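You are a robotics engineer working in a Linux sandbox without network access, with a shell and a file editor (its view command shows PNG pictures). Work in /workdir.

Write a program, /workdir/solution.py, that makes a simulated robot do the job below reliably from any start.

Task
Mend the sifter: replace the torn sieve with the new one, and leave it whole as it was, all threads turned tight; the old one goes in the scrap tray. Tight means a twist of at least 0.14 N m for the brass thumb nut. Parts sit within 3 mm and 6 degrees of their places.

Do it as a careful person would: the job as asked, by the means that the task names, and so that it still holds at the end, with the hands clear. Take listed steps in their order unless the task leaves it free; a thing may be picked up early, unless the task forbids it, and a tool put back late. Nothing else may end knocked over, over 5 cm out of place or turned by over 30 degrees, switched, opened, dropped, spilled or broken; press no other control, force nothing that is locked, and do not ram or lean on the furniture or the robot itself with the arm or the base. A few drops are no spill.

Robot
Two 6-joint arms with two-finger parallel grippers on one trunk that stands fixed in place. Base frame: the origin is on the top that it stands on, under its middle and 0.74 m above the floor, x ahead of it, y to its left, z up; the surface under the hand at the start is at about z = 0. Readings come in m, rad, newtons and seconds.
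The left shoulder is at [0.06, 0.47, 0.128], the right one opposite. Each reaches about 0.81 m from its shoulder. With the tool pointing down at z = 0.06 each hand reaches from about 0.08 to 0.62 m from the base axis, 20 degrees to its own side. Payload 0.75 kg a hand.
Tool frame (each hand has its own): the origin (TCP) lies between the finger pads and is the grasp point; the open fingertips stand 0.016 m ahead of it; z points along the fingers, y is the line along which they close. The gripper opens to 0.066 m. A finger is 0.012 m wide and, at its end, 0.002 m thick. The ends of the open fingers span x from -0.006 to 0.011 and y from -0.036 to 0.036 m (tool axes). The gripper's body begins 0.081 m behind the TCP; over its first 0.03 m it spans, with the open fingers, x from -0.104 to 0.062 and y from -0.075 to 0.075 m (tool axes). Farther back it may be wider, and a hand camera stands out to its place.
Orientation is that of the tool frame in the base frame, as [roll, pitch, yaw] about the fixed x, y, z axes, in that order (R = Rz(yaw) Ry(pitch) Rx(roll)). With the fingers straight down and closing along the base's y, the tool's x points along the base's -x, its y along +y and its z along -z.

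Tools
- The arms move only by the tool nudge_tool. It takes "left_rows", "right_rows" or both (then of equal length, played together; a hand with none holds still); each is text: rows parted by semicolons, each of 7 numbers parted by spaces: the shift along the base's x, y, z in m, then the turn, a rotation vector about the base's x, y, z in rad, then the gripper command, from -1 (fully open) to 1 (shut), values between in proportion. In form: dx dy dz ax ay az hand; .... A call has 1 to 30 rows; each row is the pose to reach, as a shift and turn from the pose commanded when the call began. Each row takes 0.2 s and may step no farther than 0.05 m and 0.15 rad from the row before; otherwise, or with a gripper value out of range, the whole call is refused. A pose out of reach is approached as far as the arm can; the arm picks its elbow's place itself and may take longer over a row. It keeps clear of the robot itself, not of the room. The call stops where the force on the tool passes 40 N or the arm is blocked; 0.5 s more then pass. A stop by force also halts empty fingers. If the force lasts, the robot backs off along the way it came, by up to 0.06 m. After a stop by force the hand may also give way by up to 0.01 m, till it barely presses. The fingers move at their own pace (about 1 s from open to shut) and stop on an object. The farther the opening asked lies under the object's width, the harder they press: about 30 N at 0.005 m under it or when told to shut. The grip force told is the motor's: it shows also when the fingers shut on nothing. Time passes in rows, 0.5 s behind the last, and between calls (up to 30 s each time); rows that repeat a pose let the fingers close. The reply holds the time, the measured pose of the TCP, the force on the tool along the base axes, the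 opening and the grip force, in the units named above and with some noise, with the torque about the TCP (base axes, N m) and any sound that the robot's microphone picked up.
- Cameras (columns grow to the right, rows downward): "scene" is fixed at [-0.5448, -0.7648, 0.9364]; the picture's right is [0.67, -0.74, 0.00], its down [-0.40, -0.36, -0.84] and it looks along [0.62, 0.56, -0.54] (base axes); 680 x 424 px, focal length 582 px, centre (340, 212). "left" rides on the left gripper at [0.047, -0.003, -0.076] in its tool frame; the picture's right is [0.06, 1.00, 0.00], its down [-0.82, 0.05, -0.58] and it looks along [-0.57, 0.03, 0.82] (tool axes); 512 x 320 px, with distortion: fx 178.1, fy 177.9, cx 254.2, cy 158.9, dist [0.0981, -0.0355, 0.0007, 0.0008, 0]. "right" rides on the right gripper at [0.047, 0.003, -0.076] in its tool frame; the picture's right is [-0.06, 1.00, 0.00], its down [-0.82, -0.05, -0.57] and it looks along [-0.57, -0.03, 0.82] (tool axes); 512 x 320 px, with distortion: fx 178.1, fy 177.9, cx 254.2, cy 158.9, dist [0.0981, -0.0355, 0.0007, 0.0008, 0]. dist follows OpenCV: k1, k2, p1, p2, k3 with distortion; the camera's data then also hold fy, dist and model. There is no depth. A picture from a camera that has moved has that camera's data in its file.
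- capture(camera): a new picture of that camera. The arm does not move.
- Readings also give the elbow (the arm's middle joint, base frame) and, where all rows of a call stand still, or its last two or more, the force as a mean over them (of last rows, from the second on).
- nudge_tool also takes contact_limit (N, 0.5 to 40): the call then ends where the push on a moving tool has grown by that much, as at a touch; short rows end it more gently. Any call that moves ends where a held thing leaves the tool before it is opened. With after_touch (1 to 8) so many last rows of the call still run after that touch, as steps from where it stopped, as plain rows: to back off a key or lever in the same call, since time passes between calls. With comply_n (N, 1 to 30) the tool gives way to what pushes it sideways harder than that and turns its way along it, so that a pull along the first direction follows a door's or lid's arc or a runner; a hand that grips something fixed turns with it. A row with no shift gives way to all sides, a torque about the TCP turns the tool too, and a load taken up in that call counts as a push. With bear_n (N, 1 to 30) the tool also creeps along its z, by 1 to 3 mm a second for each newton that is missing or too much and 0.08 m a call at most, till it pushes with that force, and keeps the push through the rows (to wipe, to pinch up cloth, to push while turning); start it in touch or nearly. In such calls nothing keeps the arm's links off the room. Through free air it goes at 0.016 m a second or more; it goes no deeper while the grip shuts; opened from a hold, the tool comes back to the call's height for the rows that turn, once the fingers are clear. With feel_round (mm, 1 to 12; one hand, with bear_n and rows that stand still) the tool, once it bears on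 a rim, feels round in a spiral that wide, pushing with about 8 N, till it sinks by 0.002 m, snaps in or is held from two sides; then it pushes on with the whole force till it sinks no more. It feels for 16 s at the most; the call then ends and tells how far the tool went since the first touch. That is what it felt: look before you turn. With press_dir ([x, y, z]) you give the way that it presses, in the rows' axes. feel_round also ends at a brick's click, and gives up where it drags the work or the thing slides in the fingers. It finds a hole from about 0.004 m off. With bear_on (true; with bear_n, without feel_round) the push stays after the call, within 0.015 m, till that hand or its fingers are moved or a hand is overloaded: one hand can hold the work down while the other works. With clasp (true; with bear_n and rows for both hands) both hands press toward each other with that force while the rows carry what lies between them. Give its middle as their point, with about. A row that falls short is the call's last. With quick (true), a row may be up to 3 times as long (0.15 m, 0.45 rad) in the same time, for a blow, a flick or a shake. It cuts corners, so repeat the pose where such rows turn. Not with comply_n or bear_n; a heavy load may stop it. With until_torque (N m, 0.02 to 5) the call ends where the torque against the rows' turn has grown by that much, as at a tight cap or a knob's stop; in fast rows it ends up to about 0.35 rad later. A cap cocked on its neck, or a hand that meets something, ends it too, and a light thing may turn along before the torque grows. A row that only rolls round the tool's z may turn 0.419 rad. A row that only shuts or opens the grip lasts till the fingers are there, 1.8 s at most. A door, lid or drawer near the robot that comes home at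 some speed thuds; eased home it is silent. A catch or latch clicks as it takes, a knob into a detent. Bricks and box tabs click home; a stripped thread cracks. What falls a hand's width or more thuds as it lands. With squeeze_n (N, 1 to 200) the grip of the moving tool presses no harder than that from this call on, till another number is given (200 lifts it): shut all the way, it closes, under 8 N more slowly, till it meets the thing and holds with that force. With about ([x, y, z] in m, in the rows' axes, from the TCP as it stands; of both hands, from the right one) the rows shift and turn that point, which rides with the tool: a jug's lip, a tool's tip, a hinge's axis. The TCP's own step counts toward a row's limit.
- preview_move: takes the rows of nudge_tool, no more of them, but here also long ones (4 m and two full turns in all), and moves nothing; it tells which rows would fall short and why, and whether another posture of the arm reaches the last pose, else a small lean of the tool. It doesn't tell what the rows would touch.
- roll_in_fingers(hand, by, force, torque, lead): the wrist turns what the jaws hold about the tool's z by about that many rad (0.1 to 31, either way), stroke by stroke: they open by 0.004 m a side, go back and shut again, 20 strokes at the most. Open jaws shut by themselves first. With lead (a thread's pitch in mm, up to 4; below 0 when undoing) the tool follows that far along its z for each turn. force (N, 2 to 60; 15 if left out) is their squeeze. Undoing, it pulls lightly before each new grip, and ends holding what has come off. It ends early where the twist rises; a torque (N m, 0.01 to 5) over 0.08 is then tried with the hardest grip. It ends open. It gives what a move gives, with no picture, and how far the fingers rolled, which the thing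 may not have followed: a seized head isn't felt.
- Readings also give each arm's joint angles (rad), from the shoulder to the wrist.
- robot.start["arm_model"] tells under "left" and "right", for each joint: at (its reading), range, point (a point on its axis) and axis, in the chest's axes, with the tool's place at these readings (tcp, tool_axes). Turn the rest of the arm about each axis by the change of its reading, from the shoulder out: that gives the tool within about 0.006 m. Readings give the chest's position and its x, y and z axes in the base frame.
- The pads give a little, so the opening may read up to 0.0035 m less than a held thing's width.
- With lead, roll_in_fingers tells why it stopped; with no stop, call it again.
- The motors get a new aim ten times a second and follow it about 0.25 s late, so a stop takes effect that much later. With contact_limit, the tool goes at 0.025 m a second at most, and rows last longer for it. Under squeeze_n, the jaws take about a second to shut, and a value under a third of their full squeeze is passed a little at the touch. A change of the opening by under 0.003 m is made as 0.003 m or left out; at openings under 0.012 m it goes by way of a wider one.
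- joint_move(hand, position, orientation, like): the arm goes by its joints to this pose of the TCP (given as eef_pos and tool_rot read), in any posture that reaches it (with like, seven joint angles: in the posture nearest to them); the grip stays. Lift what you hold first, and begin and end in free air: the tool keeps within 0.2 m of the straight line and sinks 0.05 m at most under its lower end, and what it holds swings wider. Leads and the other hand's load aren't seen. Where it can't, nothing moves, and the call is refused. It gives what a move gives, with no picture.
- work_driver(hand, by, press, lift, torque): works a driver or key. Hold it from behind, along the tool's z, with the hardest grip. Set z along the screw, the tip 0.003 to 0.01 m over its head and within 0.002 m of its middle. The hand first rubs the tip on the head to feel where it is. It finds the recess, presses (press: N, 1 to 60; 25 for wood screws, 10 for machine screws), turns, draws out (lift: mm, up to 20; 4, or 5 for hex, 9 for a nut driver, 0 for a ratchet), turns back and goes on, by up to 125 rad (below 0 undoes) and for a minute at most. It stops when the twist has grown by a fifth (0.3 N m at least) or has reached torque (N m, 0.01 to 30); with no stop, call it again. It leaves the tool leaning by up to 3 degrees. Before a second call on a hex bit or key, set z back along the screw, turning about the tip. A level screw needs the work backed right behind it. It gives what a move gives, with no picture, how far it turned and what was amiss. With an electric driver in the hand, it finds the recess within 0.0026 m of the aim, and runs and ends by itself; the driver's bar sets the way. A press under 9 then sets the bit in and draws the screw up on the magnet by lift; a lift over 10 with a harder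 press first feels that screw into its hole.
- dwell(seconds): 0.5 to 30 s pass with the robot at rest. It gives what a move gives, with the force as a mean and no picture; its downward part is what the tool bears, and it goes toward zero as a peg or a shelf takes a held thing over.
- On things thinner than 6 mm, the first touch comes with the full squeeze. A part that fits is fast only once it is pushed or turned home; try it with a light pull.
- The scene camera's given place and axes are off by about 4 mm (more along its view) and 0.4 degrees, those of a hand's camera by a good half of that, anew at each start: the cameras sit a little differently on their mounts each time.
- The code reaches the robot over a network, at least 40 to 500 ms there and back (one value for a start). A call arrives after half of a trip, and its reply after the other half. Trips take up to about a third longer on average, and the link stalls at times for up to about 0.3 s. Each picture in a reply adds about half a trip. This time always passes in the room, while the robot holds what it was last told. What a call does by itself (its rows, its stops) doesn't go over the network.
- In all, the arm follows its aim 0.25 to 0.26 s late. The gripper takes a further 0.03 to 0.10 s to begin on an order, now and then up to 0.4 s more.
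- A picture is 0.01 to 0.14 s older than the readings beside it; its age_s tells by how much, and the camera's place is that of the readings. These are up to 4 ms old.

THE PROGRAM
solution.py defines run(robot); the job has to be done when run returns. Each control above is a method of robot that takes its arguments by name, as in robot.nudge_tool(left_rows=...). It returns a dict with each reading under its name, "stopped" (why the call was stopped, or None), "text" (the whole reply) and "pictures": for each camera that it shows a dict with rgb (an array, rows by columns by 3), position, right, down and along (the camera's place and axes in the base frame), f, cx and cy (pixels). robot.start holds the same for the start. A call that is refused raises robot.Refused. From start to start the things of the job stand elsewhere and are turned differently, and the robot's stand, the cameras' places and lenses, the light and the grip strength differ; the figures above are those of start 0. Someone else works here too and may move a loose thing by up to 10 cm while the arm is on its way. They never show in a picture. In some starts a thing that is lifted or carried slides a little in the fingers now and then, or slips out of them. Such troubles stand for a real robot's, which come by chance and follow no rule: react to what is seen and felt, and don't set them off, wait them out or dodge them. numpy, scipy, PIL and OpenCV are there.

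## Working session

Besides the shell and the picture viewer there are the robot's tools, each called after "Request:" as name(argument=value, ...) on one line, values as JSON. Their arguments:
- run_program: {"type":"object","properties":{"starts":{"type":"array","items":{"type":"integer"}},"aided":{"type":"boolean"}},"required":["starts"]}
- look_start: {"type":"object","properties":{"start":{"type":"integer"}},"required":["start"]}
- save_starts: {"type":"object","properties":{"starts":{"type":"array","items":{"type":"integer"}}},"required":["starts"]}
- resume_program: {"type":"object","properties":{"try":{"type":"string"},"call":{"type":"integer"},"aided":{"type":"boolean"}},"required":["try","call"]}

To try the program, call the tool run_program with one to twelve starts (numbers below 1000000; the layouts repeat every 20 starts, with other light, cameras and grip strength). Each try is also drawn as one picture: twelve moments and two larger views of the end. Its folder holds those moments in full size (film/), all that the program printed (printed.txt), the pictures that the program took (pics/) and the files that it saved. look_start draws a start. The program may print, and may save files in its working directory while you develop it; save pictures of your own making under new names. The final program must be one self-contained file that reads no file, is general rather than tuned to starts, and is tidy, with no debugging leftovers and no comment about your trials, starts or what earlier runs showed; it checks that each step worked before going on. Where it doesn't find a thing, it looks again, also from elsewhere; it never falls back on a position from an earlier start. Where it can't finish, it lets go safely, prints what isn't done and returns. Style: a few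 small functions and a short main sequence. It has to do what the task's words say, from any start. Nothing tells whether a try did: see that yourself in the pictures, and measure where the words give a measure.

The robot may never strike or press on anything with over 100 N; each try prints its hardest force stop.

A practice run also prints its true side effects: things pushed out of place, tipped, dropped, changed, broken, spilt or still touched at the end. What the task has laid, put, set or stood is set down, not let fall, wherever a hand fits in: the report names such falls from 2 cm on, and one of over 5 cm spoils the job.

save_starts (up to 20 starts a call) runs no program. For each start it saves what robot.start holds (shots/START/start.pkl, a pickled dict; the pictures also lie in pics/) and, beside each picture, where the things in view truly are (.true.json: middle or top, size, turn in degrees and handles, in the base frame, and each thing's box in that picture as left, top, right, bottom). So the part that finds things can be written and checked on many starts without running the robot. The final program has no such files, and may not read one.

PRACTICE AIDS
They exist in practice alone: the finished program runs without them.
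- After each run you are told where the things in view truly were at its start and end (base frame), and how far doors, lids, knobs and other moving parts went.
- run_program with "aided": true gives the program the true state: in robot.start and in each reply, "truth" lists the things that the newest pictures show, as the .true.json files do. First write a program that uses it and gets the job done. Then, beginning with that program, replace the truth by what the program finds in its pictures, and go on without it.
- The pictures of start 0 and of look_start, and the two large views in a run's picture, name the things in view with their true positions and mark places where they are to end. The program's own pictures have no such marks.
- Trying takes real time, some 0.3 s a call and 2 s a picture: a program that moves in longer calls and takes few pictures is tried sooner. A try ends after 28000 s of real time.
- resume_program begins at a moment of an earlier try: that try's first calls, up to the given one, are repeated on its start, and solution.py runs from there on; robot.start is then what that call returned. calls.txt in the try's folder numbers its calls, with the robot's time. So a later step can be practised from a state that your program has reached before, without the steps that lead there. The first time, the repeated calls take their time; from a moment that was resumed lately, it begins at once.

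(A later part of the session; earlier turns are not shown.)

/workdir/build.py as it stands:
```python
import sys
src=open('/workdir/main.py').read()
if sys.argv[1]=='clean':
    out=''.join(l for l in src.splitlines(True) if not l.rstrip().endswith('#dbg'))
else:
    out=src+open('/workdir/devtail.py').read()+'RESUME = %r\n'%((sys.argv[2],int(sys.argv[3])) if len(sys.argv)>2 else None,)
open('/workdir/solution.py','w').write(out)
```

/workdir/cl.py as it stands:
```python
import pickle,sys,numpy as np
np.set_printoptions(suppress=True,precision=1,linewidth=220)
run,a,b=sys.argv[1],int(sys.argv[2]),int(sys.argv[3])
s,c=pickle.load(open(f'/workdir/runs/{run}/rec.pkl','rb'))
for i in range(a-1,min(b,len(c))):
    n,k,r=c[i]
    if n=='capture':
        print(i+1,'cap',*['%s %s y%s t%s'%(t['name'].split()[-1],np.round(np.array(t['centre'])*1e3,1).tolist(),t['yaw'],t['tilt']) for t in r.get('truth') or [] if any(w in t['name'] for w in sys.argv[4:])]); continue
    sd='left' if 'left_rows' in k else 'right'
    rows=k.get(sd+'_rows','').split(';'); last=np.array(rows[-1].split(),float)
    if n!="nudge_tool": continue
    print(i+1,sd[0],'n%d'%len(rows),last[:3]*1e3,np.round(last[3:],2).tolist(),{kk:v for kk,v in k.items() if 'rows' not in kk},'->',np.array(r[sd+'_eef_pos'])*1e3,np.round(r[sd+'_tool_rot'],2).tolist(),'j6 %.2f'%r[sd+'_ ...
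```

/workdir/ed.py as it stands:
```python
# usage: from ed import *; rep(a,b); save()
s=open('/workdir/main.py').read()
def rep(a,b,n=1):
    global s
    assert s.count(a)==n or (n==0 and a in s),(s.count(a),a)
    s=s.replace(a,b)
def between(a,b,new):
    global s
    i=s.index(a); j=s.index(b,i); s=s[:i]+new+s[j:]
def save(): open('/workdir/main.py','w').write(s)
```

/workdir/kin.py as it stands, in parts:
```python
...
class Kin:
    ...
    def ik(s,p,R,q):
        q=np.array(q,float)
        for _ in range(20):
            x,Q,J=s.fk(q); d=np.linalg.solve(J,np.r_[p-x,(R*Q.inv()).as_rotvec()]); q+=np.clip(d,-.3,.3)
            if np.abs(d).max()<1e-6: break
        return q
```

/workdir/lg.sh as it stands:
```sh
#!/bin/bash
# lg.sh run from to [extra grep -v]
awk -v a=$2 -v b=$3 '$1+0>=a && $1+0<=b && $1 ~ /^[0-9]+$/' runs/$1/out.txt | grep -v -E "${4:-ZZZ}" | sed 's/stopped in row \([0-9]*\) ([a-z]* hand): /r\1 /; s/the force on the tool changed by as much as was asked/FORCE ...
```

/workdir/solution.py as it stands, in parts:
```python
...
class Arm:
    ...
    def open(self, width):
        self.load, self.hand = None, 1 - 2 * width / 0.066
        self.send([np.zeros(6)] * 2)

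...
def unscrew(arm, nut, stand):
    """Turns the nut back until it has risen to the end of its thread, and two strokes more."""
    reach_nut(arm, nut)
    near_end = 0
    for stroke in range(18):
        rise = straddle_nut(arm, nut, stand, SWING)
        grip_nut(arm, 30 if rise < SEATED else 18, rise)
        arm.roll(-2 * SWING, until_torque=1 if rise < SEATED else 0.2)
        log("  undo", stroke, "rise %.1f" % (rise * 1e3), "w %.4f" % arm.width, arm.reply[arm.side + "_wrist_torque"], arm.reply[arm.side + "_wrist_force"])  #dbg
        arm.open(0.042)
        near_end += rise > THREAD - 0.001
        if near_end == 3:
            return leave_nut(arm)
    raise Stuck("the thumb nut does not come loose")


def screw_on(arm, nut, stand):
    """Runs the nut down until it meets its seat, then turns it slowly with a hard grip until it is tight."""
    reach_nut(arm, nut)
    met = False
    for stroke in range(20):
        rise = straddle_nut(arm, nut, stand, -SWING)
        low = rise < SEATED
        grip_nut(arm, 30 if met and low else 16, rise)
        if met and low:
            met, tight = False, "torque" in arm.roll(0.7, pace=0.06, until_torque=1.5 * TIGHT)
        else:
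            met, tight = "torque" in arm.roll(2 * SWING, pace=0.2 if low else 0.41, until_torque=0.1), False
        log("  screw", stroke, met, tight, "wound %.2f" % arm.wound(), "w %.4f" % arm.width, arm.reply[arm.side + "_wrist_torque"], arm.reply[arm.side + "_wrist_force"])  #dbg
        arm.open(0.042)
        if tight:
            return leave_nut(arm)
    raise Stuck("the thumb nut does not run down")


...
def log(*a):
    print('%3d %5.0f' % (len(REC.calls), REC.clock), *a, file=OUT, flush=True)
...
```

Request:
run_program(starts=[55,59,64,65,66,67,68,69,70,71,72,73], aided=true)

```text
start 55: the program ran to its end; ended at 1068 s after 602 calls; force stops 0; side effects: none; picture: runs/030_start55/film.png
truly, at the start (base frame, m): new sieve middle [0.213, 0.149, 0.02], turned -39.0 degrees; yellow sweeper middle [0.265, -0.058, 0.104], turned -90.0 degrees; brass thumb nut middle [0.265, -0.06, 0.132], turned -90.0 degrees; torn sieve middle [0.265, -0.06, 0.084], turned -90.0 degrees; scrap tray top [0.27, -0.28, 0.004], turned -90.0 degrees; sifter stand middle [0.265, -0.06, 0.068], turned -90.0 degrees; scrap tray middle [0.27, -0.28, 0.015], turned -90.0 degrees; leaflet middle [0.536, -0.179, 0.133], turned -82.0 degrees; filling nozzle middle [0.211, 0.304, 0.025], turned -65.0 degrees; black push cap middle [0.325, 0.315, 0.011], turned -90.0 degrees; white piston middle [0.325, 0.4, 0.059], turned -90.0 degrees; pump barrel middle [0.205, 0.4, 0.043], turned -90.0 degrees
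truly, at the end (base frame, m): new sieve middle [0.265, -0.06, 0.084], turned -21.0 degrees; yellow sweeper middle [0.265, -0.058, 0.104], turned -88.0 degrees; brass thumb nut middle [0.265, -0.06, 0.132], turned -170.0 degrees; torn sieve middle [0.268, -0.277, 0.024], turned -92.0 degrees; scrap tray top [0.27, -0.28, 0.004], turned -90.0 degrees; filling nozzle middle [0.211, 0.304, 0.025], turned -65.0 degrees; pump barrel middle [0.205, 0.4, 0.043], turned -90.0 degrees; white piston middle [0.325, 0.4, 0.059], turned -90.0 degrees; black push cap middle [0.325, 0.315, 0.011], turned -90.0 degrees; scrap tray middle [0.27, -0.28, 0.015], turned -90.0 degrees; sifter stand middle [0.265, -0.06, 0.068], turned -90.0 degrees; filler base middle [0.295, 0.59, 0.035], turned -90.0 degrees; leaflet middle [0.536, -0.179, 0.133], turned -82.0 degrees

start 59: the program ran to its end; ended at 924 s after 569 calls; force stops 0; side effects: none; picture: runs/030_start59/film.png
truly, at the start (base frame, m): new sieve middle [0.316, 0.192, 0.02], turned -12.0 degrees; yellow sweeper middle [0.265, -0.008, 0.104], turned -90.0 degrees; brass thumb nut middle [0.265, -0.01, 0.132], turned -90.0 degrees; torn sieve middle [0.265, -0.01, 0.084], turned -90.0 degrees; scrap tray top [0.27, -0.23, 0.004], turned -90.0 degrees; sifter stand middle [0.265, -0.01, 0.068], turned -90.0 degrees; scrap tray middle [0.27, -0.23, 0.015], turned -90.0 degrees; leaflet middle [0.546, -0.107, 0.133], turned -82.0 degrees; filling nozzle middle [0.211, 0.354, 0.025], turned -65.0 degrees; black push cap middle [0.325, 0.365, 0.011], turned -90.0 degrees
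truly, at the end (base frame, m): new sieve middle [0.265, -0.009, 0.084], turned -14.0 degrees; yellow sweeper middle [0.265, -0.009, 0.104], turned -89.0 degrees; brass thumb nut middle [0.265, -0.01, 0.132], turned -129.0 degrees; torn sieve middle [0.268, -0.223, 0.024], turned -89.0 degrees; scrap tray top [0.27, -0.23, 0.004], turned -90.0 degrees; filling nozzle middle [0.211, 0.354, 0.025], turned -65.0 degrees; pump barrel middle [0.205, 0.45, 0.043], turned -90.0 degrees; scrap tray middle [0.27, -0.23, 0.015], turned -90.0 degrees; black push cap middle [0.325, 0.365, 0.011], turned -90.0 degrees; white piston middle [0.325, 0.45, 0.059], turned -90.0 degrees; sifter stand middle [0.265, -0.01, 0.068], turned -90.0 degrees; leaflet middle [0.546, -0.107, 0.133], turned -82.0 degrees; filler base middle [0.295, 0.64, 0.035], turned -90.0 degrees; valve holder middle [0.18, 0.64, 0.009], turned -90.0 degrees

start 64: the program ran to its end; ended at 818 s after 561 calls; force stops 0; side effects: none; picture: runs/030_start64/film.png
truly, at the start (base frame, m): new sieve middle [0.208, 0.228, 0.02], turned 10.0 degrees; yellow sweeper middle [0.315, 0.042, 0.104], turned -90.0 degrees; brass thumb nut middle [0.315, 0.04, 0.132], turned -90.0 degrees; torn sieve middle [0.315, 0.04, 0.084], turned -90.0 degrees; scrap tray top [0.32, -0.18, 0.004], turned -90.0 degrees; scrap tray middle [0.32, -0.18, 0.015], turned -90.0 degrees; sifter stand middle [0.315, 0.04, 0.068], turned -90.0 degrees; filling nozzle middle [0.261, 0.404, 0.025], turned -65.0 degrees; leaflet middle [0.568, 0.024, 0.133], turned -85.0 degrees; black push cap middle [0.375, 0.415, 0.011], turned -90.0 degrees; pump barrel middle [0.255, 0.5, 0.043], turned -90.0 degrees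; white piston middle [0.375, 0.5, 0.059], turned -90.0 degrees
truly, at the end (base frame, m): new sieve middle [0.315, 0.04, 0.084], turned 15.0 degrees; yellow sweeper middle [0.315, 0.042, 0.104], turned -89.0 degrees; brass thumb nut middle [0.315, 0.04, 0.132], turned 57.0 degrees; torn sieve middle [0.322, -0.178, 0.024], turned -91.0 degrees; scrap tray top [0.32, -0.18, 0.004], turned -90.0 degrees; filling nozzle middle [0.261, 0.404, 0.025], turned -65.0 degrees; pump barrel middle [0.255, 0.5, 0.043], turned -90.0 degrees; scrap tray middle [0.32, -0.18, 0.015], turned -90.0 degrees; black push cap middle [0.375, 0.415, 0.011], turned -90.0 degrees; white piston middle [0.375, 0.5, 0.059], turned -90.0 degrees; sifter stand middle [0.315, 0.04, 0.068], turned -90.0 degrees

start 65: the program ran to its end; ended at 1012 s after 529 calls; force stops 0; side effects: none; picture: runs/030_start65/film.png
truly, at the start (base frame, m): new sieve middle [0.289, 0.226, 0.02], turned 2.0 degrees; yellow sweeper middle [0.315, -0.008, 0.104], turned -90.0 degrees; brass thumb nut middle [0.315, -0.01, 0.132], turned -90.0 degrees; torn sieve middle [0.315, -0.01, 0.084], turned -90.0 degrees; scrap tray top [0.32, -0.23, 0.004], turned -90.0 degrees; sifter stand middle [0.315, -0.01, 0.068], turned -90.0 degrees; scrap tray middle [0.32, -0.23, 0.015], turned -90.0 degrees; filling nozzle middle [0.261, 0.354, 0.025], turned -65.0 degrees; leaflet middle [0.613, 0.047, 0.133], turned -87.0 degrees; black push cap middle [0.375, 0.365, 0.011], turned -90.0 degrees; pump barrel middle [0.255, 0.45, 0.043], turned -90.0 degrees; white piston middle [0.375, 0.45, 0.059], turned -90.0 degrees
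truly, at the end (base frame, m): new sieve middle [0.315, -0.011, 0.084], turned 17.0 degrees; yellow sweeper middle [0.315, -0.008, 0.104], turned -89.0 degrees; brass thumb nut middle [0.315, -0.01, 0.132], turned 7.0 degrees; torn sieve middle [0.344, -0.227, 0.024], turned -96.0 degrees; scrap tray top [0.339, -0.23, 0.004], turned -91.0 degrees; filling nozzle middle [0.261, 0.354, 0.025], turned -65.0 degrees; black push cap middle [0.375, 0.365, 0.011], turned -90.0 degrees; white piston middle [0.375, 0.45, 0.059], turned -90.0 degrees; scrap tray middle [0.339, -0.23, 0.015], turned -91.0 degrees; sifter stand middle [0.315, -0.01, 0.068], turned -90.0 degrees

start 66: the program ran to its end; ended at 914 s after 607 calls; force stops 0; side effects: none; picture: runs/030_start66/film.png
truly, at the start (base frame, m): new sieve middle [0.238, 0.199, 0.02], turned 140.0 degrees; yellow sweeper middle [0.265, -0.008, 0.104], turned -90.0 degrees; brass thumb nut middle [0.265, -0.01, 0.132], turned -90.0 degrees; torn sieve middle [0.265, -0.01, 0.084], turned -90.0 degrees; scrap tray top [0.27, -0.23, 0.004], turned -90.0 degrees; sifter stand middle [0.265, -0.01, 0.068], turned -90.0 degrees; scrap tray middle [0.27, -0.23, 0.015], turned -90.0 degrees; leaflet middle [0.547, -0.085, 0.133], turned -81.0 degrees; filling nozzle middle [0.211, 0.354, 0.025], turned -65.0 degrees; black push cap middle [0.325, 0.365, 0.011], turned -90.0 degrees; pump barrel middle [0.205, 0.45, 0.043], turned -90.0 degrees; white piston middle [0.325, 0.45, 0.059], turned -90.0 degrees
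truly, at the end (base frame, m): new sieve middle [0.265, -0.01, 0.084], turned 141.0 degrees; yellow sweeper middle [0.265, -0.008, 0.104], turned -89.0 degrees; brass thumb nut middle [0.265, -0.01, 0.132], turned 43.0 degrees; torn sieve middle [0.273, -0.23, 0.024], turned -89.0 degrees; scrap tray top [0.27, -0.23, 0.004], turned -90.0 degrees; filling nozzle middle [0.211, 0.354, 0.025], turned -65.0 degrees; pump barrel middle [0.205, 0.45, 0.043], turned -90.0 degrees; black push cap middle [0.325, 0.365, 0.011], turned -90.0 degrees; scrap tray middle [0.27, -0.23, 0.015], turned -90.0 degrees; white piston middle [0.325, 0.45, 0.059], turned -90.0 degrees; sifter stand middle [0.265, -0.01, 0.068], turned -90.0 degrees; filler base middle [0.295, 0.64, 0.035], turned -90.0 degrees

start 67: the program ran to its end; ended at 725 s after 482 calls; force stops 0; side effects: none; picture: runs/030_start67/film.png
truly, at the start (base frame, m): new sieve middle [0.29, 0.154, 0.02], turned 47.0 degrees; yellow sweeper middle [0.315, -0.058, 0.104], turned -90.0 degrees; brass thumb nut middle [0.315, -0.06, 0.132], turned -90.0 degrees; torn sieve middle [0.315, -0.06, 0.084], turned -90.0 degrees; scrap tray top [0.32, -0.28, 0.004], turned -90.0 degrees; sifter stand middle [0.315, -0.06, 0.068], turned -90.0 degrees; scrap tray middle [0.32, -0.28, 0.015], turned -90.0 degrees; filling nozzle middle [0.261, 0.304, 0.025], turned -65.0 degrees; leaflet middle [0.557, 0.008, 0.133], turned -85.0 degrees; black push cap middle [0.375, 0.315, 0.011], turned -90.0 degrees; pump barrel middle [0.255, 0.4, 0.043], turned -90.0 degrees; white piston middle [0.375, 0.4, 0.059], turned -90.0 degrees
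truly, at the end (base frame, m): new sieve middle [0.315, -0.06, 0.084], turned 48.0 degrees; yellow sweeper middle [0.315, -0.058, 0.104], turned -89.0 degrees; brass thumb nut middle [0.315, -0.06, 0.132], turned 52.0 degrees; torn sieve middle [0.317, -0.276, 0.024], turned -91.0 degrees; scrap tray top [0.32, -0.28, 0.004], turned -90.0 degrees; filling nozzle middle [0.261, 0.304, 0.025], turned -65.0 degrees; pump barrel middle [0.255, 0.4, 0.043], turned -90.0 degrees; scrap tray middle [0.32, -0.28, 0.015], turned -90.0 degrees; white piston middle [0.375, 0.4, 0.059], turned -90.0 degrees; black push cap middle [0.375, 0.315, 0.011], turned -90.0 degrees; sifter stand middle [0.315, -0.06, 0.068], turned -90.0 degrees; valve holder middle [0.23, 0.59, 0.009], turned -90.0 degrees; filler base middle [0.345, 0.59, 0.035], turned -90.0 degrees

start 68: the program ran to its end; ended at 1053 s after 684 calls; force stops 0; side effects: none; picture: runs/030_start68/film.png
truly, at the start (base frame, m): new sieve middle [0.264, 0.26, 0.02], turned 126.0 degrees; yellow sweeper middle [0.265, 0.042, 0.104], turned -90.0 degrees; brass thumb nut middle [0.265, 0.04, 0.132], turned -90.0 degrees; torn sieve middle [0.265, 0.04, 0.084], turned -90.0 degrees; scrap tray top [0.27, -0.18, 0.004], turned -90.0 degrees; sifter stand middle [0.265, 0.04, 0.068], turned -90.0 degrees; scrap tray middle [0.27, -0.18, 0.015], turned -90.0 degrees; leaflet middle [0.522, -0.1, 0.133], turned -82.0 degrees; filling nozzle middle [0.211, 0.404, 0.025], turned -65.0 degrees; black push cap middle [0.325, 0.415, 0.011], turned -90.0 degrees; white piston middle [0.325, 0.5, 0.059], turned -90.0 degrees; pump barrel middle [0.205, 0.5, 0.043], turned -90.0 degrees
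truly, at the end (base frame, m): new sieve middle [0.265, 0.04, 0.084], turned 123.0 degrees; yellow sweeper middle [0.265, 0.041, 0.104], turned -91.0 degrees; brass thumb nut middle [0.265, 0.04, 0.132], turned -35.0 degrees; torn sieve middle [0.272, -0.177, 0.024], turned -92.0 degrees; scrap tray top [0.27, -0.18, 0.004], turned -90.0 degrees; filling nozzle middle [0.211, 0.404, 0.025], turned -65.0 degrees; scrap tray middle [0.27, -0.18, 0.015], turned -90.0 degrees; pump barrel middle [0.205, 0.5, 0.043], turned -90.0 degrees; black push cap middle [0.325, 0.415, 0.011], turned -90.0 degrees; white piston middle [0.325, 0.5, 0.059], turned -90.0 degrees; sifter stand middle [0.265, 0.04, 0.068], turned -90.0 degrees; leaflet middle [0.522, -0.1, 0.133], turned -82.0 degrees

start 69: the program ran to its end; ended at 985 s after 590 calls; force stops 0; side effects: none; picture: runs/030_start69/film.png
truly, at the start (base frame, m): new sieve middle [0.229, 0.209, 0.02], turned 139.0 degrees; yellow sweeper middle [0.265, -0.008, 0.104], turned -90.0 degrees; brass thumb nut middle [0.265, -0.01, 0.132], turned -90.0 degrees; torn sieve middle [0.265, -0.01, 0.084], turned -90.0 degrees; scrap tray top [0.27, -0.23, 0.004], turned -90.0 degrees; leaflet middle [0.486, -0.075, 0.133], turned -91.0 degrees; sifter stand middle [0.265, -0.01, 0.068], turned -90.0 degrees; scrap tray middle [0.27, -0.23, 0.015], turned -90.0 degrees; filling nozzle middle [0.211, 0.354, 0.025], turned -65.0 degrees; black push cap middle [0.325, 0.365, 0.011], turned -90.0 degrees; pump barrel middle [0.205, 0.45, 0.043], turned -90.0 degrees; white piston middle [0.325, 0.45, 0.059], turned -90.0 degrees
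truly, at the end (base frame, m): new sieve middle [0.265, -0.01, 0.084], turned 140.0 degrees; yellow sweeper middle [0.265, -0.009, 0.104], turned -91.0 degrees; brass thumb nut middle [0.265, -0.01, 0.132], turned 41.0 degrees; torn sieve middle [0.269, -0.23, 0.024], turned -91.0 degrees; scrap tray top [0.27, -0.23, 0.004], turned -90.0 degrees; filling nozzle middle [0.211, 0.354, 0.025], turned -65.0 degrees; pump barrel middle [0.205, 0.45, 0.043], turned -90.0 degrees; scrap tray middle [0.27, -0.23, 0.015], turned -90.0 degrees; black push cap middle [0.325, 0.365, 0.011], turned -90.0 degrees; white piston middle [0.325, 0.45, 0.059], turned -90.0 degrees; sifter stand middle [0.265, -0.01, 0.068], turned -90.0 degrees; leaflet middle [0.486, -0.075, 0.133], turned -91.0 degrees

start 70: the program ran to its end; ended at 999 s after 596 calls; force stops 0; side effects: none; picture: runs/030_start70/film.png
truly, at the start (base frame, m): new sieve middle [0.286, 0.196, 0.02], turned 112.0 degrees; yellow sweeper middle [0.315, -0.008, 0.104], turned -90.0 degrees; brass thumb nut middle [0.315, -0.01, 0.132], turned -90.0 degrees; torn sieve middle [0.315, -0.01, 0.084], turned -90.0 degrees; scrap tray top [0.32, -0.23, 0.004], turned -90.0 degrees; sifter stand middle [0.315, -0.01, 0.068], turned -90.0 degrees; scrap tray middle [0.32, -0.23, 0.015], turned -90.0 degrees; filling nozzle middle [0.261, 0.354, 0.025], turned -65.0 degrees; leaflet middle [0.609, -0.048, 0.133], turned -96.0 degrees; black push cap middle [0.375, 0.365, 0.011], turned -90.0 degrees; pump barrel middle [0.255, 0.45, 0.043], turned -90.0 degrees; white piston middle [0.375, 0.45, 0.059], turned -90.0 degrees
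truly, at the end (base frame, m): new sieve middle [0.315, -0.01, 0.084], turned 115.0 degrees; yellow sweeper middle [0.315, -0.009, 0.104], turned -89.0 degrees; brass thumb nut middle [0.315, -0.01, 0.132], turned 21.0 degrees; torn sieve middle [0.32, -0.23, 0.024], turned -90.0 degrees; scrap tray top [0.32, -0.23, 0.004], turned -90.0 degrees; filling nozzle middle [0.261, 0.354, 0.025], turned -65.0 degrees; pump barrel middle [0.255, 0.45, 0.043], turned -90.0 degrees; scrap tray middle [0.32, -0.23, 0.015], turned -90.0 degrees; black push cap middle [0.375, 0.365, 0.011], turned -90.0 degrees; white piston middle [0.375, 0.45, 0.059], turned -90.0 degrees; sifter stand middle [0.315, -0.01, 0.068], turned -90.0 degrees

start 71: the program ran to its end; ended at 948 s after 591 calls; force stops 0; side effects: none; picture: runs/030_start71/film.png
truly, at the start (base frame, m): new sieve middle [0.375, 0.188, 0.02], turned -8.0 degrees; yellow sweeper middle [0.315, -0.008, 0.104], turned -90.0 degrees; brass thumb nut middle [0.315, -0.01, 0.132], turned -90.0 degrees; torn sieve middle [0.315, -0.01, 0.084], turned -90.0 degrees; scrap tray top [0.32, -0.23, 0.004], turned -90.0 degrees; sifter stand middle [0.315, -0.01, 0.068], turned -90.0 degrees; scrap tray middle [0.32, -0.23, 0.015], turned -90.0 degrees; filling nozzle middle [0.261, 0.354, 0.025], turned -65.0 degrees; leaflet middle [0.606, -0.018, 0.133], turned -91.0 degrees; black push cap middle [0.375, 0.365, 0.011], turned -90.0 degrees; pump barrel middle [0.255, 0.45, 0.043], turned -90.0 degrees
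truly, at the end (base frame, m): new sieve middle [0.315, -0.01, 0.084], turned -10.0 degrees; yellow sweeper middle [0.315, -0.008, 0.104], turned -91.0 degrees; brass thumb nut middle [0.315, -0.01, 0.132], turned 48.0 degrees; torn sieve middle [0.319, -0.229, 0.024], turned -91.0 degrees; scrap tray top [0.32, -0.23, 0.004], turned -90.0 degrees; scrap tray middle [0.32, -0.23, 0.015], turned -90.0 degrees; black push cap middle [0.375, 0.365, 0.011], turned -90.0 degrees; sifter stand middle [0.315, -0.01, 0.068], turned -90.0 degrees

start 72: the program ran to its end; ended at 752 s after 507 calls; force stops 0; side effects: none; picture: runs/030_start72/film.png
truly, at the start (base frame, m): new sieve middle [0.346, 0.169, 0.02], turned -83.0 degrees; yellow sweeper middle [0.315, -0.008, 0.104], turned -90.0 degrees; brass thumb nut middle [0.315, -0.01, 0.132], turned -90.0 degrees; torn sieve middle [0.315, -0.01, 0.084], turned -90.0 degrees; scrap tray top [0.32, -0.23, 0.004], turned -90.0 degrees; sifter stand middle [0.315, -0.01, 0.068], turned -90.0 degrees; scrap tray middle [0.32, -0.23, 0.015], turned -90.0 degrees; leaflet middle [0.572, -0.131, 0.133], turned -80.0 degrees; filling nozzle middle [0.261, 0.354, 0.025], turned -65.0 degrees; black push cap middle [0.375, 0.365, 0.011], turned -90.0 degrees; pump barrel middle [0.255, 0.45, 0.043], turned -90.0 degrees
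truly, at the end (base frame, m): new sieve middle [0.315, -0.01, 0.084], turned -82.0 degrees; yellow sweeper middle [0.315, -0.008, 0.104], turned -91.0 degrees; brass thumb nut middle [0.315, -0.01, 0.132], turned -141.0 degrees; torn sieve middle [0.32, -0.227, 0.024], turned -95.0 degrees; scrap tray top [0.32, -0.23, 0.004], turned -90.0 degrees; filling nozzle middle [0.261, 0.354, 0.025], turned -65.0 degrees; pump barrel middle [0.255, 0.45, 0.043], turned -90.0 degrees; scrap tray middle [0.32, -0.23, 0.015], turned -90.0 degrees; black push cap middle [0.375, 0.365, 0.011], turned -90.0 degrees; white piston middle [0.375, 0.45, 0.059], turned -90.0 degrees; sifter stand middle [0.315, -0.01, 0.068], turned -90.0 degrees

start 73: the program ran to its end; ended at 680 s after 452 calls; force stops 0; side effects: none; picture: runs/030_start73/film.png
truly, at the start (base frame, m): new sieve middle [0.305, 0.153, 0.02], turned -80.0 degrees; yellow sweeper middle [0.315, -0.058, 0.104], turned -90.0 degrees; brass thumb nut middle [0.315, -0.06, 0.132], turned -90.0 degrees; torn sieve middle [0.315, -0.06, 0.084], turned -90.0 degrees; scrap tray top [0.32, -0.28, 0.004], turned -90.0 degrees; white piston middle [0.375, 0.4, 0.059], turned -90.0 degrees; filler base middle [0.345, 0.59, 0.035], turned -90.0 degrees; scrap tray middle [0.32, -0.28, 0.015], turned -90.0 degrees; sifter stand middle [0.315, -0.06, 0.068], turned -90.0 degrees; leaflet middle [0.604, 0.59, 0.133], turned -90.0 degrees; black push cap middle [0.375, 0.315, 0.011], turned -90.0 degrees; filling nozzle middle [0.261, 0.304, 0.025], turned -65.0 degrees; leaflet middle [0.553, -0.077, 0.133], turned -92.0 degrees; cream hopper middle [0.365, 0.8, 0.06], turned -90.0 degrees
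truly, at the end (base frame, m): new sieve middle [0.315, -0.06, 0.084], turned -65.0 degrees; yellow sweeper middle [0.315, -0.058, 0.104], turned -89.0 degrees; brass thumb nut middle [0.315, -0.06, 0.132], turned 17.0 degrees; torn sieve middle [0.316, -0.28, 0.024], turned -85.0 degrees; scrap tray top [0.32, -0.28, 0.004], turned -90.0 degrees; filling nozzle middle [0.261, 0.304, 0.025], turned -65.0 degrees; scrap tray middle [0.32, -0.28, 0.015], turned -90.0 degrees; white piston middle [0.375, 0.4, 0.059], turned -90.0 degrees; black push cap middle [0.375, 0.315, 0.011], turned -90.0 degrees; sifter stand middle [0.315, -0.06, 0.068], turned -90.0 degrees
```

```bash
cd /workdir; for r in runs/030_*; do echo "$r $(cat $r/printed.txt | tr '\n' ' ') $(grep ' screw ' $r/out.txt | tail -1 | cut -c1-110) | slips $(grep -c SLIPPED $r/out.txt)"; done; ./lg.sh 030_start65 0 9999 | grep -E "STEP|tray|SLIPP|DROP|stopped|torn sieve|lowered|SOUND" | sed -n '/scrap torn/,/put_on new/p' | cut -c1-150
```

```text
runs/030_start55  593  1052   screw 8 False True wound -2.53 w 0.0252 [0.07, -0.07, -0.26] [0.1, -0.5, -0.4] | slips 2
runs/030_start59  560   908   screw 8 False True wound -2.47 w 0.0250 [-0.01, -0.02, -0.3] [0.3, -0.8, 0.4] | slips 1
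runs/030_start64  552   803   screw 8 False True wound -2.40 w 0.0251 [0.06, 0.09, -0.29] [0.1, 0.9, 0.5] | slips 1
runs/030_start65  520   993   screw 8 False True wound -2.52 w 0.0250 [0.1, -0.03, -0.27] [-1.2, -2.3, 0.1] | slips 1
runs/030_start66  598   899   screw 8 False True wound -2.33 w 0.0251 [0.12, -0.03, -0.24] [-0.1, -0.9, -0.1] | slips 2
runs/030_start67  473   709   screw 8 False True wound -2.40 w 0.0269 [0.03, 0.04, -0.14] [0.4, -0.1, 0.7] | slips 2
runs/030_start68  675  1038   screw 8 False True wound -2.45 w 0.0250 [0.07, -0.02, -0.22] [0.2, -0.2, 1.5] | slips 2
runs/030_start69  581   970   screw 8 False True wound -2.26 w 0.0250 [0.01, -0.04, -0.3] [0.0, -1.5, 0.2] | slips 1
runs/030_start70  587   982   screw 10 False True wound -2.52 w 0.0264 [-0.04, 0.02, -0.05] [1.2, 1.9, -0.9] | slips 1
runs/030_start71  582   933   screw 8 False True wound -2.36 w 0.0265 [0.02, -0.01, -0.16] [0.6, -0.8, 1.6] | slips 1
runs/030_start72  498   736   screw 8 False True wound -2.33 w 0.0252 [-0.01, 0.05, -0.27] [1.5, 3.4, 5.2] | slips 1
runs/030_start73  443   665   screw 8 False True wound -2.56 w 0.0267 [0.15, -0.03, -0.19] [-2.9, -1.9, -0.1] | slips 1
177 351 STEP scrap torn sieve
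180 357 glimpse scrap tray s 0.89 [324.56 -226.33 30.55] -5
182 362 glimpse scrap tray s 0.95 [320.56 -224.33 30.55] -5
189 373 on post? torn sieve q 0.89 s 0.08 [0.04 0.11 -1.45] -0.0
189 373 pick torn sieve right [310.82 -3.13 99.82]
197 387 held torn sieve q 0.72 [0.49 0.15 -7.35] [-0.56 0.12 -0. ] w 0.0272
200 395 held torn sieve q 0.95 [1.11 -0.08 -7.65] [1.16 -0.16 -0.43] w 0.0272
203 401 held torn sieve q 0.94 [1.22 0.01 -7.43] [0.44 -0.11 0.38] w 0.0272
208 408 held torn sieve q 0.94 [0.48 0.17 -9.52] [0.24 -1.06 -0.09] w 0.0272
208 408 lowered 8 [-0.99 1.7 2.36] [0.4, 0.2, 3.1]
212 419 glimpse scrap tray s 0.94 [342.56 -224.33 30.4 ] -5
214 422 glimpse torn sieve s 1.65 [321.56 -218.64 40.4 ] 0
216 430 glimpse torn sieve s 1.77 [317.56 -218.64 40.4 ] 0
216 430 measure torn sieve q 0.78 [318.48 -220.09 41.9 ] [-0.55 -0.11 -0. ]
218 433 glimpse torn sieve s 1.65 [318.48 -220.09 40.4 ] 0
218 433 measure torn sieve q 0.80 [318.21 -220.25 42.27] [-0.63 -0.12 -0. ]
218 433 pick torn sieve right [318.22 -218.29 39.13]
224 444 held torn sieve q 0.80 [1.89 0.36 -6.74] [-0.5 -0.49 0. ] w 0.0272
226 448 held torn sieve q 0.94 [2.31 0.4 -7.28] [-0.68 -1.22 0.25] w 0.0272
228 452 held torn sieve q 0.93 [2.89 0.34 -7.13] [0.05 -0.05 -0.05] w 0.0268
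236 464 held torn sieve q 0.92 [2.69 0.27 -7.21] [-0.16 -0.42 -0.23] w 0.0268
236 464 lowered 8 [0.69 -0.01 1.22] [0.4, -0.1, 2.0]
240 475 glimpse scrap tray s 0.99 [338.56 -224.33 30.4 ] -5
242 478 glimpse torn sieve s 1.64 [347.24 -220.35 40.4 ] 0
244 485 glimpse torn sieve s 1.79 [343.24 -222.35 40.4 ] 0
244 485 measure torn sieve q 0.76 [343.33 -222.14 40.59] [-0.53 -0.52 0. ]
246 489 glimpse torn sieve s 1.71 [341.33 -222.14 40.4 ] 0
246 489 measure torn sieve q 0.76 [342.55 -222.76 42.4 ] [-0.62 -0.23 0. ]
254 507 STEP put_on new sieve
```

```bash
cd /workdir && grep -E " screw |on post\? thumb" runs/030_start70/out.txt | tail -24 | cut -c1-130; python3 cl.py 030_start70 570 590 nut | cut -c1-200
```

```text
140   267   on post? thumb nut q 0.88 s 0.50 [-0.17 -0.51  6.62] 0.0
468   782   on post? thumb nut q 0.97 s 0.50 [-0.01 -0.39  6.69] 0.0
473   789   on post? thumb nut q 0.92 s 0.50 [-0.35 -0.69  5.73] -0.0
486   809   screw 0 False False wound 2.59 w 0.0260 [0.0, 0.01, 0.07] [1.8, 5.1, 6.0]
489   814   on post? thumb nut q 0.94 s 0.50 [-0.04 -0.41  5.6 ] -0.0
495   825   screw 1 False False wound 2.62 w 0.0253 [-0.07, 0.02, 0.08] [3.6, 3.3, 4.5]
498   830   on post? thumb nut q 0.91 s 0.50 [-0.03 -0.38  4.93] -0.0
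510   849   screw 2 False False wound 2.60 w 0.0273 [-0.08, 0.1, 0.07] [0.6, -0.3, 5.3]
513   855   on post? thumb nut q 0.93 s 0.50 [-0.17 -0.55  3.83] -0.0
522   871   screw 3 False False wound 2.61 w 0.0253 [0.02, -0.04, 0.13] [3.8, 3.6, 0.1]
525   876   on post? thumb nut q 0.90 s 0.50 [-0.15 -0.59  2.92] -0.0
530   886   screw 4 False False wound 2.60 w 0.0271 [-0.11, 0.05, 0.06] [2.2, 2.9, 8.3]
533   892   on post? thumb nut q 0.92 s 0.50 [-0.15 -0.59  2.1 ] -0.0
540   905   screw 5 False False wound 2.60 w 0.0253 [0.0, 0.15, 0.1] [1.6, 2.1, -0.3]
543   910   on post? thumb nut q 0.90 s 0.50 [-0.29 -0.63  1.17] -0.0
547   922   screw 6 False False wound 2.60 w 0.0253 [-0.03, 0.05, 0.09] [4.1, 6.8, -0.6]
550   927   on post? thumb nut q 0.84 s 0.50 [-0.4  -0.64 -0.08] -0.0
555   937   screw 7 True False wound -0.62 w 0.0255 [0.05, -0.02, -0.3] [-0.5, -0.7, 0.0]
558   940   on post? thumb nut q 0.87 s 0.50 [-0.5  -0.75 -0.3 ] -0.0
563   951   screw 8 False False wound -1.91 w 0.0218 [0.16, -0.06, 0.18] [1.9, -1.9, 0.2]
566   954   on post? thumb nut q 0.90 s 0.50 [-0.23 -0.53  0.03] -0.0
579   972   screw 9 True False wound -2.47 w 0.0253 [-0.04, 0.0, -0.12] [2.5, 6.7, -0.3]
582   975   on post? thumb nut q 0.86 s 0.50 [-0.31 -0.53 -0.04] -0.0
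587   982   screw 10 False True wound -2.52 w 0.0264 [-0.04, 0.02, -0.05] [1.2, 1.9, -0.9]
570 r n2 [-0.7 -3.6 -4.6] [-0.01, 0.01, 0.0, -0.27] {} -> [319.7 -12.7 146.9] [3.12, 0.01, 0.48] j6 -2.57 w41.8 [1.4, 1.2, 0.6] 
571 r n2 [-2.4 -0.7  0. ] [-0.0, 0.01, 0.0, -0.27] {} -> [317.7 -15.  141.6] [3.12, 0.02, 0.48] j6 -2.57 w41.8 [0.3, 1.7, 0.8] 
572 r n2 [-0.1  2.7 -0.1] [0.01, 0.0, 0.0, -0.27] {} -> [315.9 -13.9 141.5] [3.13, 0.03, 0.48] j6 -2.57 w41.8 [-1.6, -2.5, -1.3] 
573 r n2 [ 1.7  0.7 -0.1] [0.0, -0.01, -0.0, -0.27] {} -> [318.  -12.3 141.4] [3.13, 0.02, 0.48] j6 -2.57 w41.8 [-0.4, -0.4, -0.4] 
574 r n2 [-2.8  2.2  9.2] [-0.0, -0.02, 0.01, -0.27] {} -> [318.  -13.2 145.2] [3.12, 0.01, 0.49] j6 -2.57 w41.8 [-1.7, -2.7, -1.7] 
575 r n2 [-1.9  0.8 12.1] [0.03, -0.0, 0.0, -0.27] {} -> [316.9 -11.5 152.7] [3.13, 0.0, 0.49] j6 -2.57 w41.8 [0.9, 1.1, -1.7] 
576 r n2 [  0.3  -3.  -18.8] [-0.04, 0.01, 0.0, -0.27] {} -> [317.2 -12.8 150.3] [3.12, 0.0, 0.49] j6 -2.57 w41.8 [1.2, 0.8, 1.3] 
577 r n2 [0.1 2.5 0.3] [0.01, 0.01, 0.0, -0.27] {} -> [316.3 -12.4 145.3] [3.12, 0.02, 0.49] j6 -2.57 w41.8 [-3.0, -5.7, -2.7] 
578 r n2 [0. 0. 0.] [0.0, 0.0, 0.0, 1.0] {'squeeze_n': 16} -> [317.6 -12.2 145.6] [3.12, 0.01, 0.5] j6 -2.58 w26.8 [0.3, -1.9, 2.8] 
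579 r n26 [0. 0. 0.] [0.02, 0.04, -5.2, 1.0] {'until_torque': 0.1} -> [322.7 -10.6 145.3] [3.13, -0.0, 0.38] j6 -2.47 w25.3 [2.5, 6.7, -0.3] stopped in row 3 (right hand): the torque grew by the amoun
580 r n2 [0. 0. 0.] [0.0, 0.0, 0.0, -0.27] {} -> [323.7  -9.9 145. ] [3.13, -0.01, 0.38] j6 -2.47 w42.2 [0.4, 0.8, 0.1] 
581 r n1 [0. 0. 0.] [-0.0, -0.0, 0.13, -0.27] {} -> [321.7 -12.5 145. ] [3.12, 0.0, 0.52] j6 -2.60 w42.2 [2.0, 2.8, 1.1] 
582 cap nut [315.0, -10.0, 132.0] y22.0 t0
583 r n2 [-6.6 -0.3  4.6] [0.0, 0.0, -0.0, -0.27] {} -> [315.1 -11.2 143.4] [3.12, 0.01, 0.53] j6 -2.60 w42.2 [3.4, 6.7, 0.9] 
584 r n2 [ 4.4 -2.7  2.8] [0.01, -0.0, -0.02, -0.27] {} -> [314.2 -12.7 144.7] [3.11, 0.02, 0.52] j6 -2.60 w42.2 [2.3, 4.3, 0.3] 
585 r n2 [3.  0.7 1.5] [0.01, -0.01, -0.01, -0.27] {} -> [317.4 -12.6 146.2] [3.12, 0.01, 0.51] j6 -2.59 w42.2 [2.3, 4.5, 0.1] 
586 r n2 [0. 0. 0.] [0.0, 0.0, 0.0, 1.0] {'squeeze_n': 30} -> [317.4 -12.5 146.4] [3.12, 0.01, 0.51] j6 -2.59 w26.4 [1.5, 3.4, 0.4] 
587 r n12 [0. 0. 0.] [0.02, 0.02, -0.7, 1.0] {'until_torque': 0.21000000000000002} -> [318.6 -11.8 146.3] [3.12, 0.0, 0.44] j6 -2.52 w26.4 [1.2, 1.9, -0.9] stopped in row 3 (right hand): the torque gr
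588 r n2 [0. 0. 0.] [0.0, 0.0, 0.0, -0.27] {} -> [318.7 -11.5 146.2] [3.13, 0.0, 0.44] j6 -2.53 w41.6 [1.5, 3.4, 0.5] 
589 r n7 [0. 0. 0.] [0.06, 0.01, -2.53, -0.27] {} -> [319.1 -13.9 141.7] [-3.11, -0.02, -2.07] j6 -0.01 w41.6 [0.6, 0.0, -1.2] 
590 r n2 [0. 0. 0.] [0.0, 0.0, 0.0, -0.52] {} -> [318.9 -14.2 142.9] [-3.11, -0.02, -2.08] j6 0.00 w50.6 [-1.9, -3.3, -0.9] 
```

```bash
cd /workdir && python3 - <<'E'
from ed import *
rep("for stroke in range(18):","for _ in range(18):")
rep("for stroke in range(20):","for _ in range(20):")
rep('log("  undo", stroke,','log("  undo", _,')
rep('log("  screw", stroke,','log("  screw", _,')
save()
E
python3 build.py clean; python3 -m pyflakes solution.py 2>&1 | head; python3 - <<'E'
import ast
src=open('/workdir/solution.py').read(); t=ast.parse(src)
print(len(src.splitlines()),'lines; max len',max(map(len,src.splitlines())))
for f in ast.walk(t):
    if isinstance(f,ast.FunctionDef):
        st={n.id for n in ast.walk(f) if isinstance(n,ast.Name) and isinstance(n.ctx,ast.Store)}|{a.arg for a in f.args.args}
        ld={n.id for n in ast.walk(f) if isinstance(n,ast.Name) and isinstance(n.ctx,ast.Load)}
        u=st-ld-{'_','self'}
        if u: print(f.name,u)
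print([ (f.name,f.end_lineno-f.lineno+1) for f in ast.walk(t) if isinstance(f,ast.FunctionDef) and f.end_lineno-f.lineno>=22])
E
grep -n -i -E "dbg|log\(|truth|open\(['\"]|start [0-9]|trial" solution.py; grep -n "#" solution.py | grep -v -- "-----" | cut -c1-150
```

```text
python3.13: No module named pyflakes
1230 lines; max len 120
[('make_things', 44), ('trace', 27), ('fit', 26)]
230:        r, g, b = np.moveaxis(np.log(self.rgb + 10), 2, 0)
16:EDGE, STEP, BAR = 0, 1, 2  # outline marks: any edge, dark-to-light edge, middle of a yellow bar
17:FIXED, FIRM, LOOSE, FREE = 1e8, 3e4, 1e3, 1e2  # how firmly a fit keeps the tilt that it was given
19:TIP = 0.0165  # fingertips ahead of the TCP
20:JOINTS = [0, 1, 3, 4, 5, 6]  # the readings that belong to real joints
21:PLAY = np.array([0.0035, 0.012, 0.007, 0.003, 0.003, 0.004])  # lag of each joint behind its command
22:SWING = 2.6  # the wrist rolls this far to each side
24:POST = 0.0324  # top of the post above the rim
25:THREAD = 0.006  # rise of the nut until it is free
26:SEATED = 0.002  # with less rise than this it may be on its seat
27:BLADES = (30, 150, 270)  # directions of the sweeper's blades in degrees; its crank is at 90
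28:CARRY = 0.175  # height at which anything passes over the sifter
29:TIGHT = 0.14  # the twist that the nut must have
133:    foot: float  # its lowest point below the origin
134:    paint: list  # (tone, weight, marks): what it looks like from afar, the hub's colour first
135:    bulk: np.ndarray  # points that the hand has to keep clear of
136:    outline: np.ndarray = None  # its edges, for measuring from near
137:    pieces: list = ()  # its yellow body as convex pieces, for finding it when it has fallen over
138:    hub: float = 0.0  # length of its hub
139:    seat: float = 0.0  # its origin above the rim when it sits on the post
140:    grip: float = 0.0  # how far the fingertips reach below the origin
141:    period: float = 0.0  # the turn in degrees after which it looks the same; 0 if it is round
142:    hover: tuple = (0.06, 0.02)  # the fingertips' heights above the origin for measuring it
143:    goal: str = ""  # where it has to end
144:    twin: "Part" = None  # the part that it could be taken for
147:    dropped: bool = False  # it fell, and has not been set down since
150:    heading: float = 0.0  # how it was turned on the post, None until that is seen
151:    rest: np.ndarray = None  # where it may be stood
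152:    tried: tuple = ()  # the grips with which it was to be picked up after a fall
168:Fit = namedtuple("Fit", "merit share pos rot")  # share: the part of the marks that agree with the picture
395:        self.aim = -UP  # commanded direction of the fingers
396:        self.slack = np.zeros(6)  # how far each joint's command leads the joint
397:        self.tilt = LEVEL  # correction of the readings
398:        self.floor = 0.0  # height of the table in the readings
399:        self.load = None  # the held part; `hold` is its pose in the tool frame
401:        self.clamped = 0.0  # the opening when it was taken
747:    front = things.stand.pos[0] + 0.1  # the leaflet stands beyond
753:    if part is things.nut:  # if it lies on a face, its outline tells that better than its silhouette
851:        cost = 0.3 * abs(slant) + 2 * max(abs(slant) - 1, 0)  # what is held along its axis is easiest to stand up
957:    taken = [(np.zeros(3), 0.085), (arm.shoulder, 0.12), (things.stand.pos, 0.105)]  # with room for the hand
962:    liking = np.add.outer(-spots[:, 0], 4 * np.abs(spots[:, 1]) - spots[:, 0])  # both near, the nut outermost
1125:# Each of the next three steps looks where its part is, and either finds its work done or has one go at it.
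```

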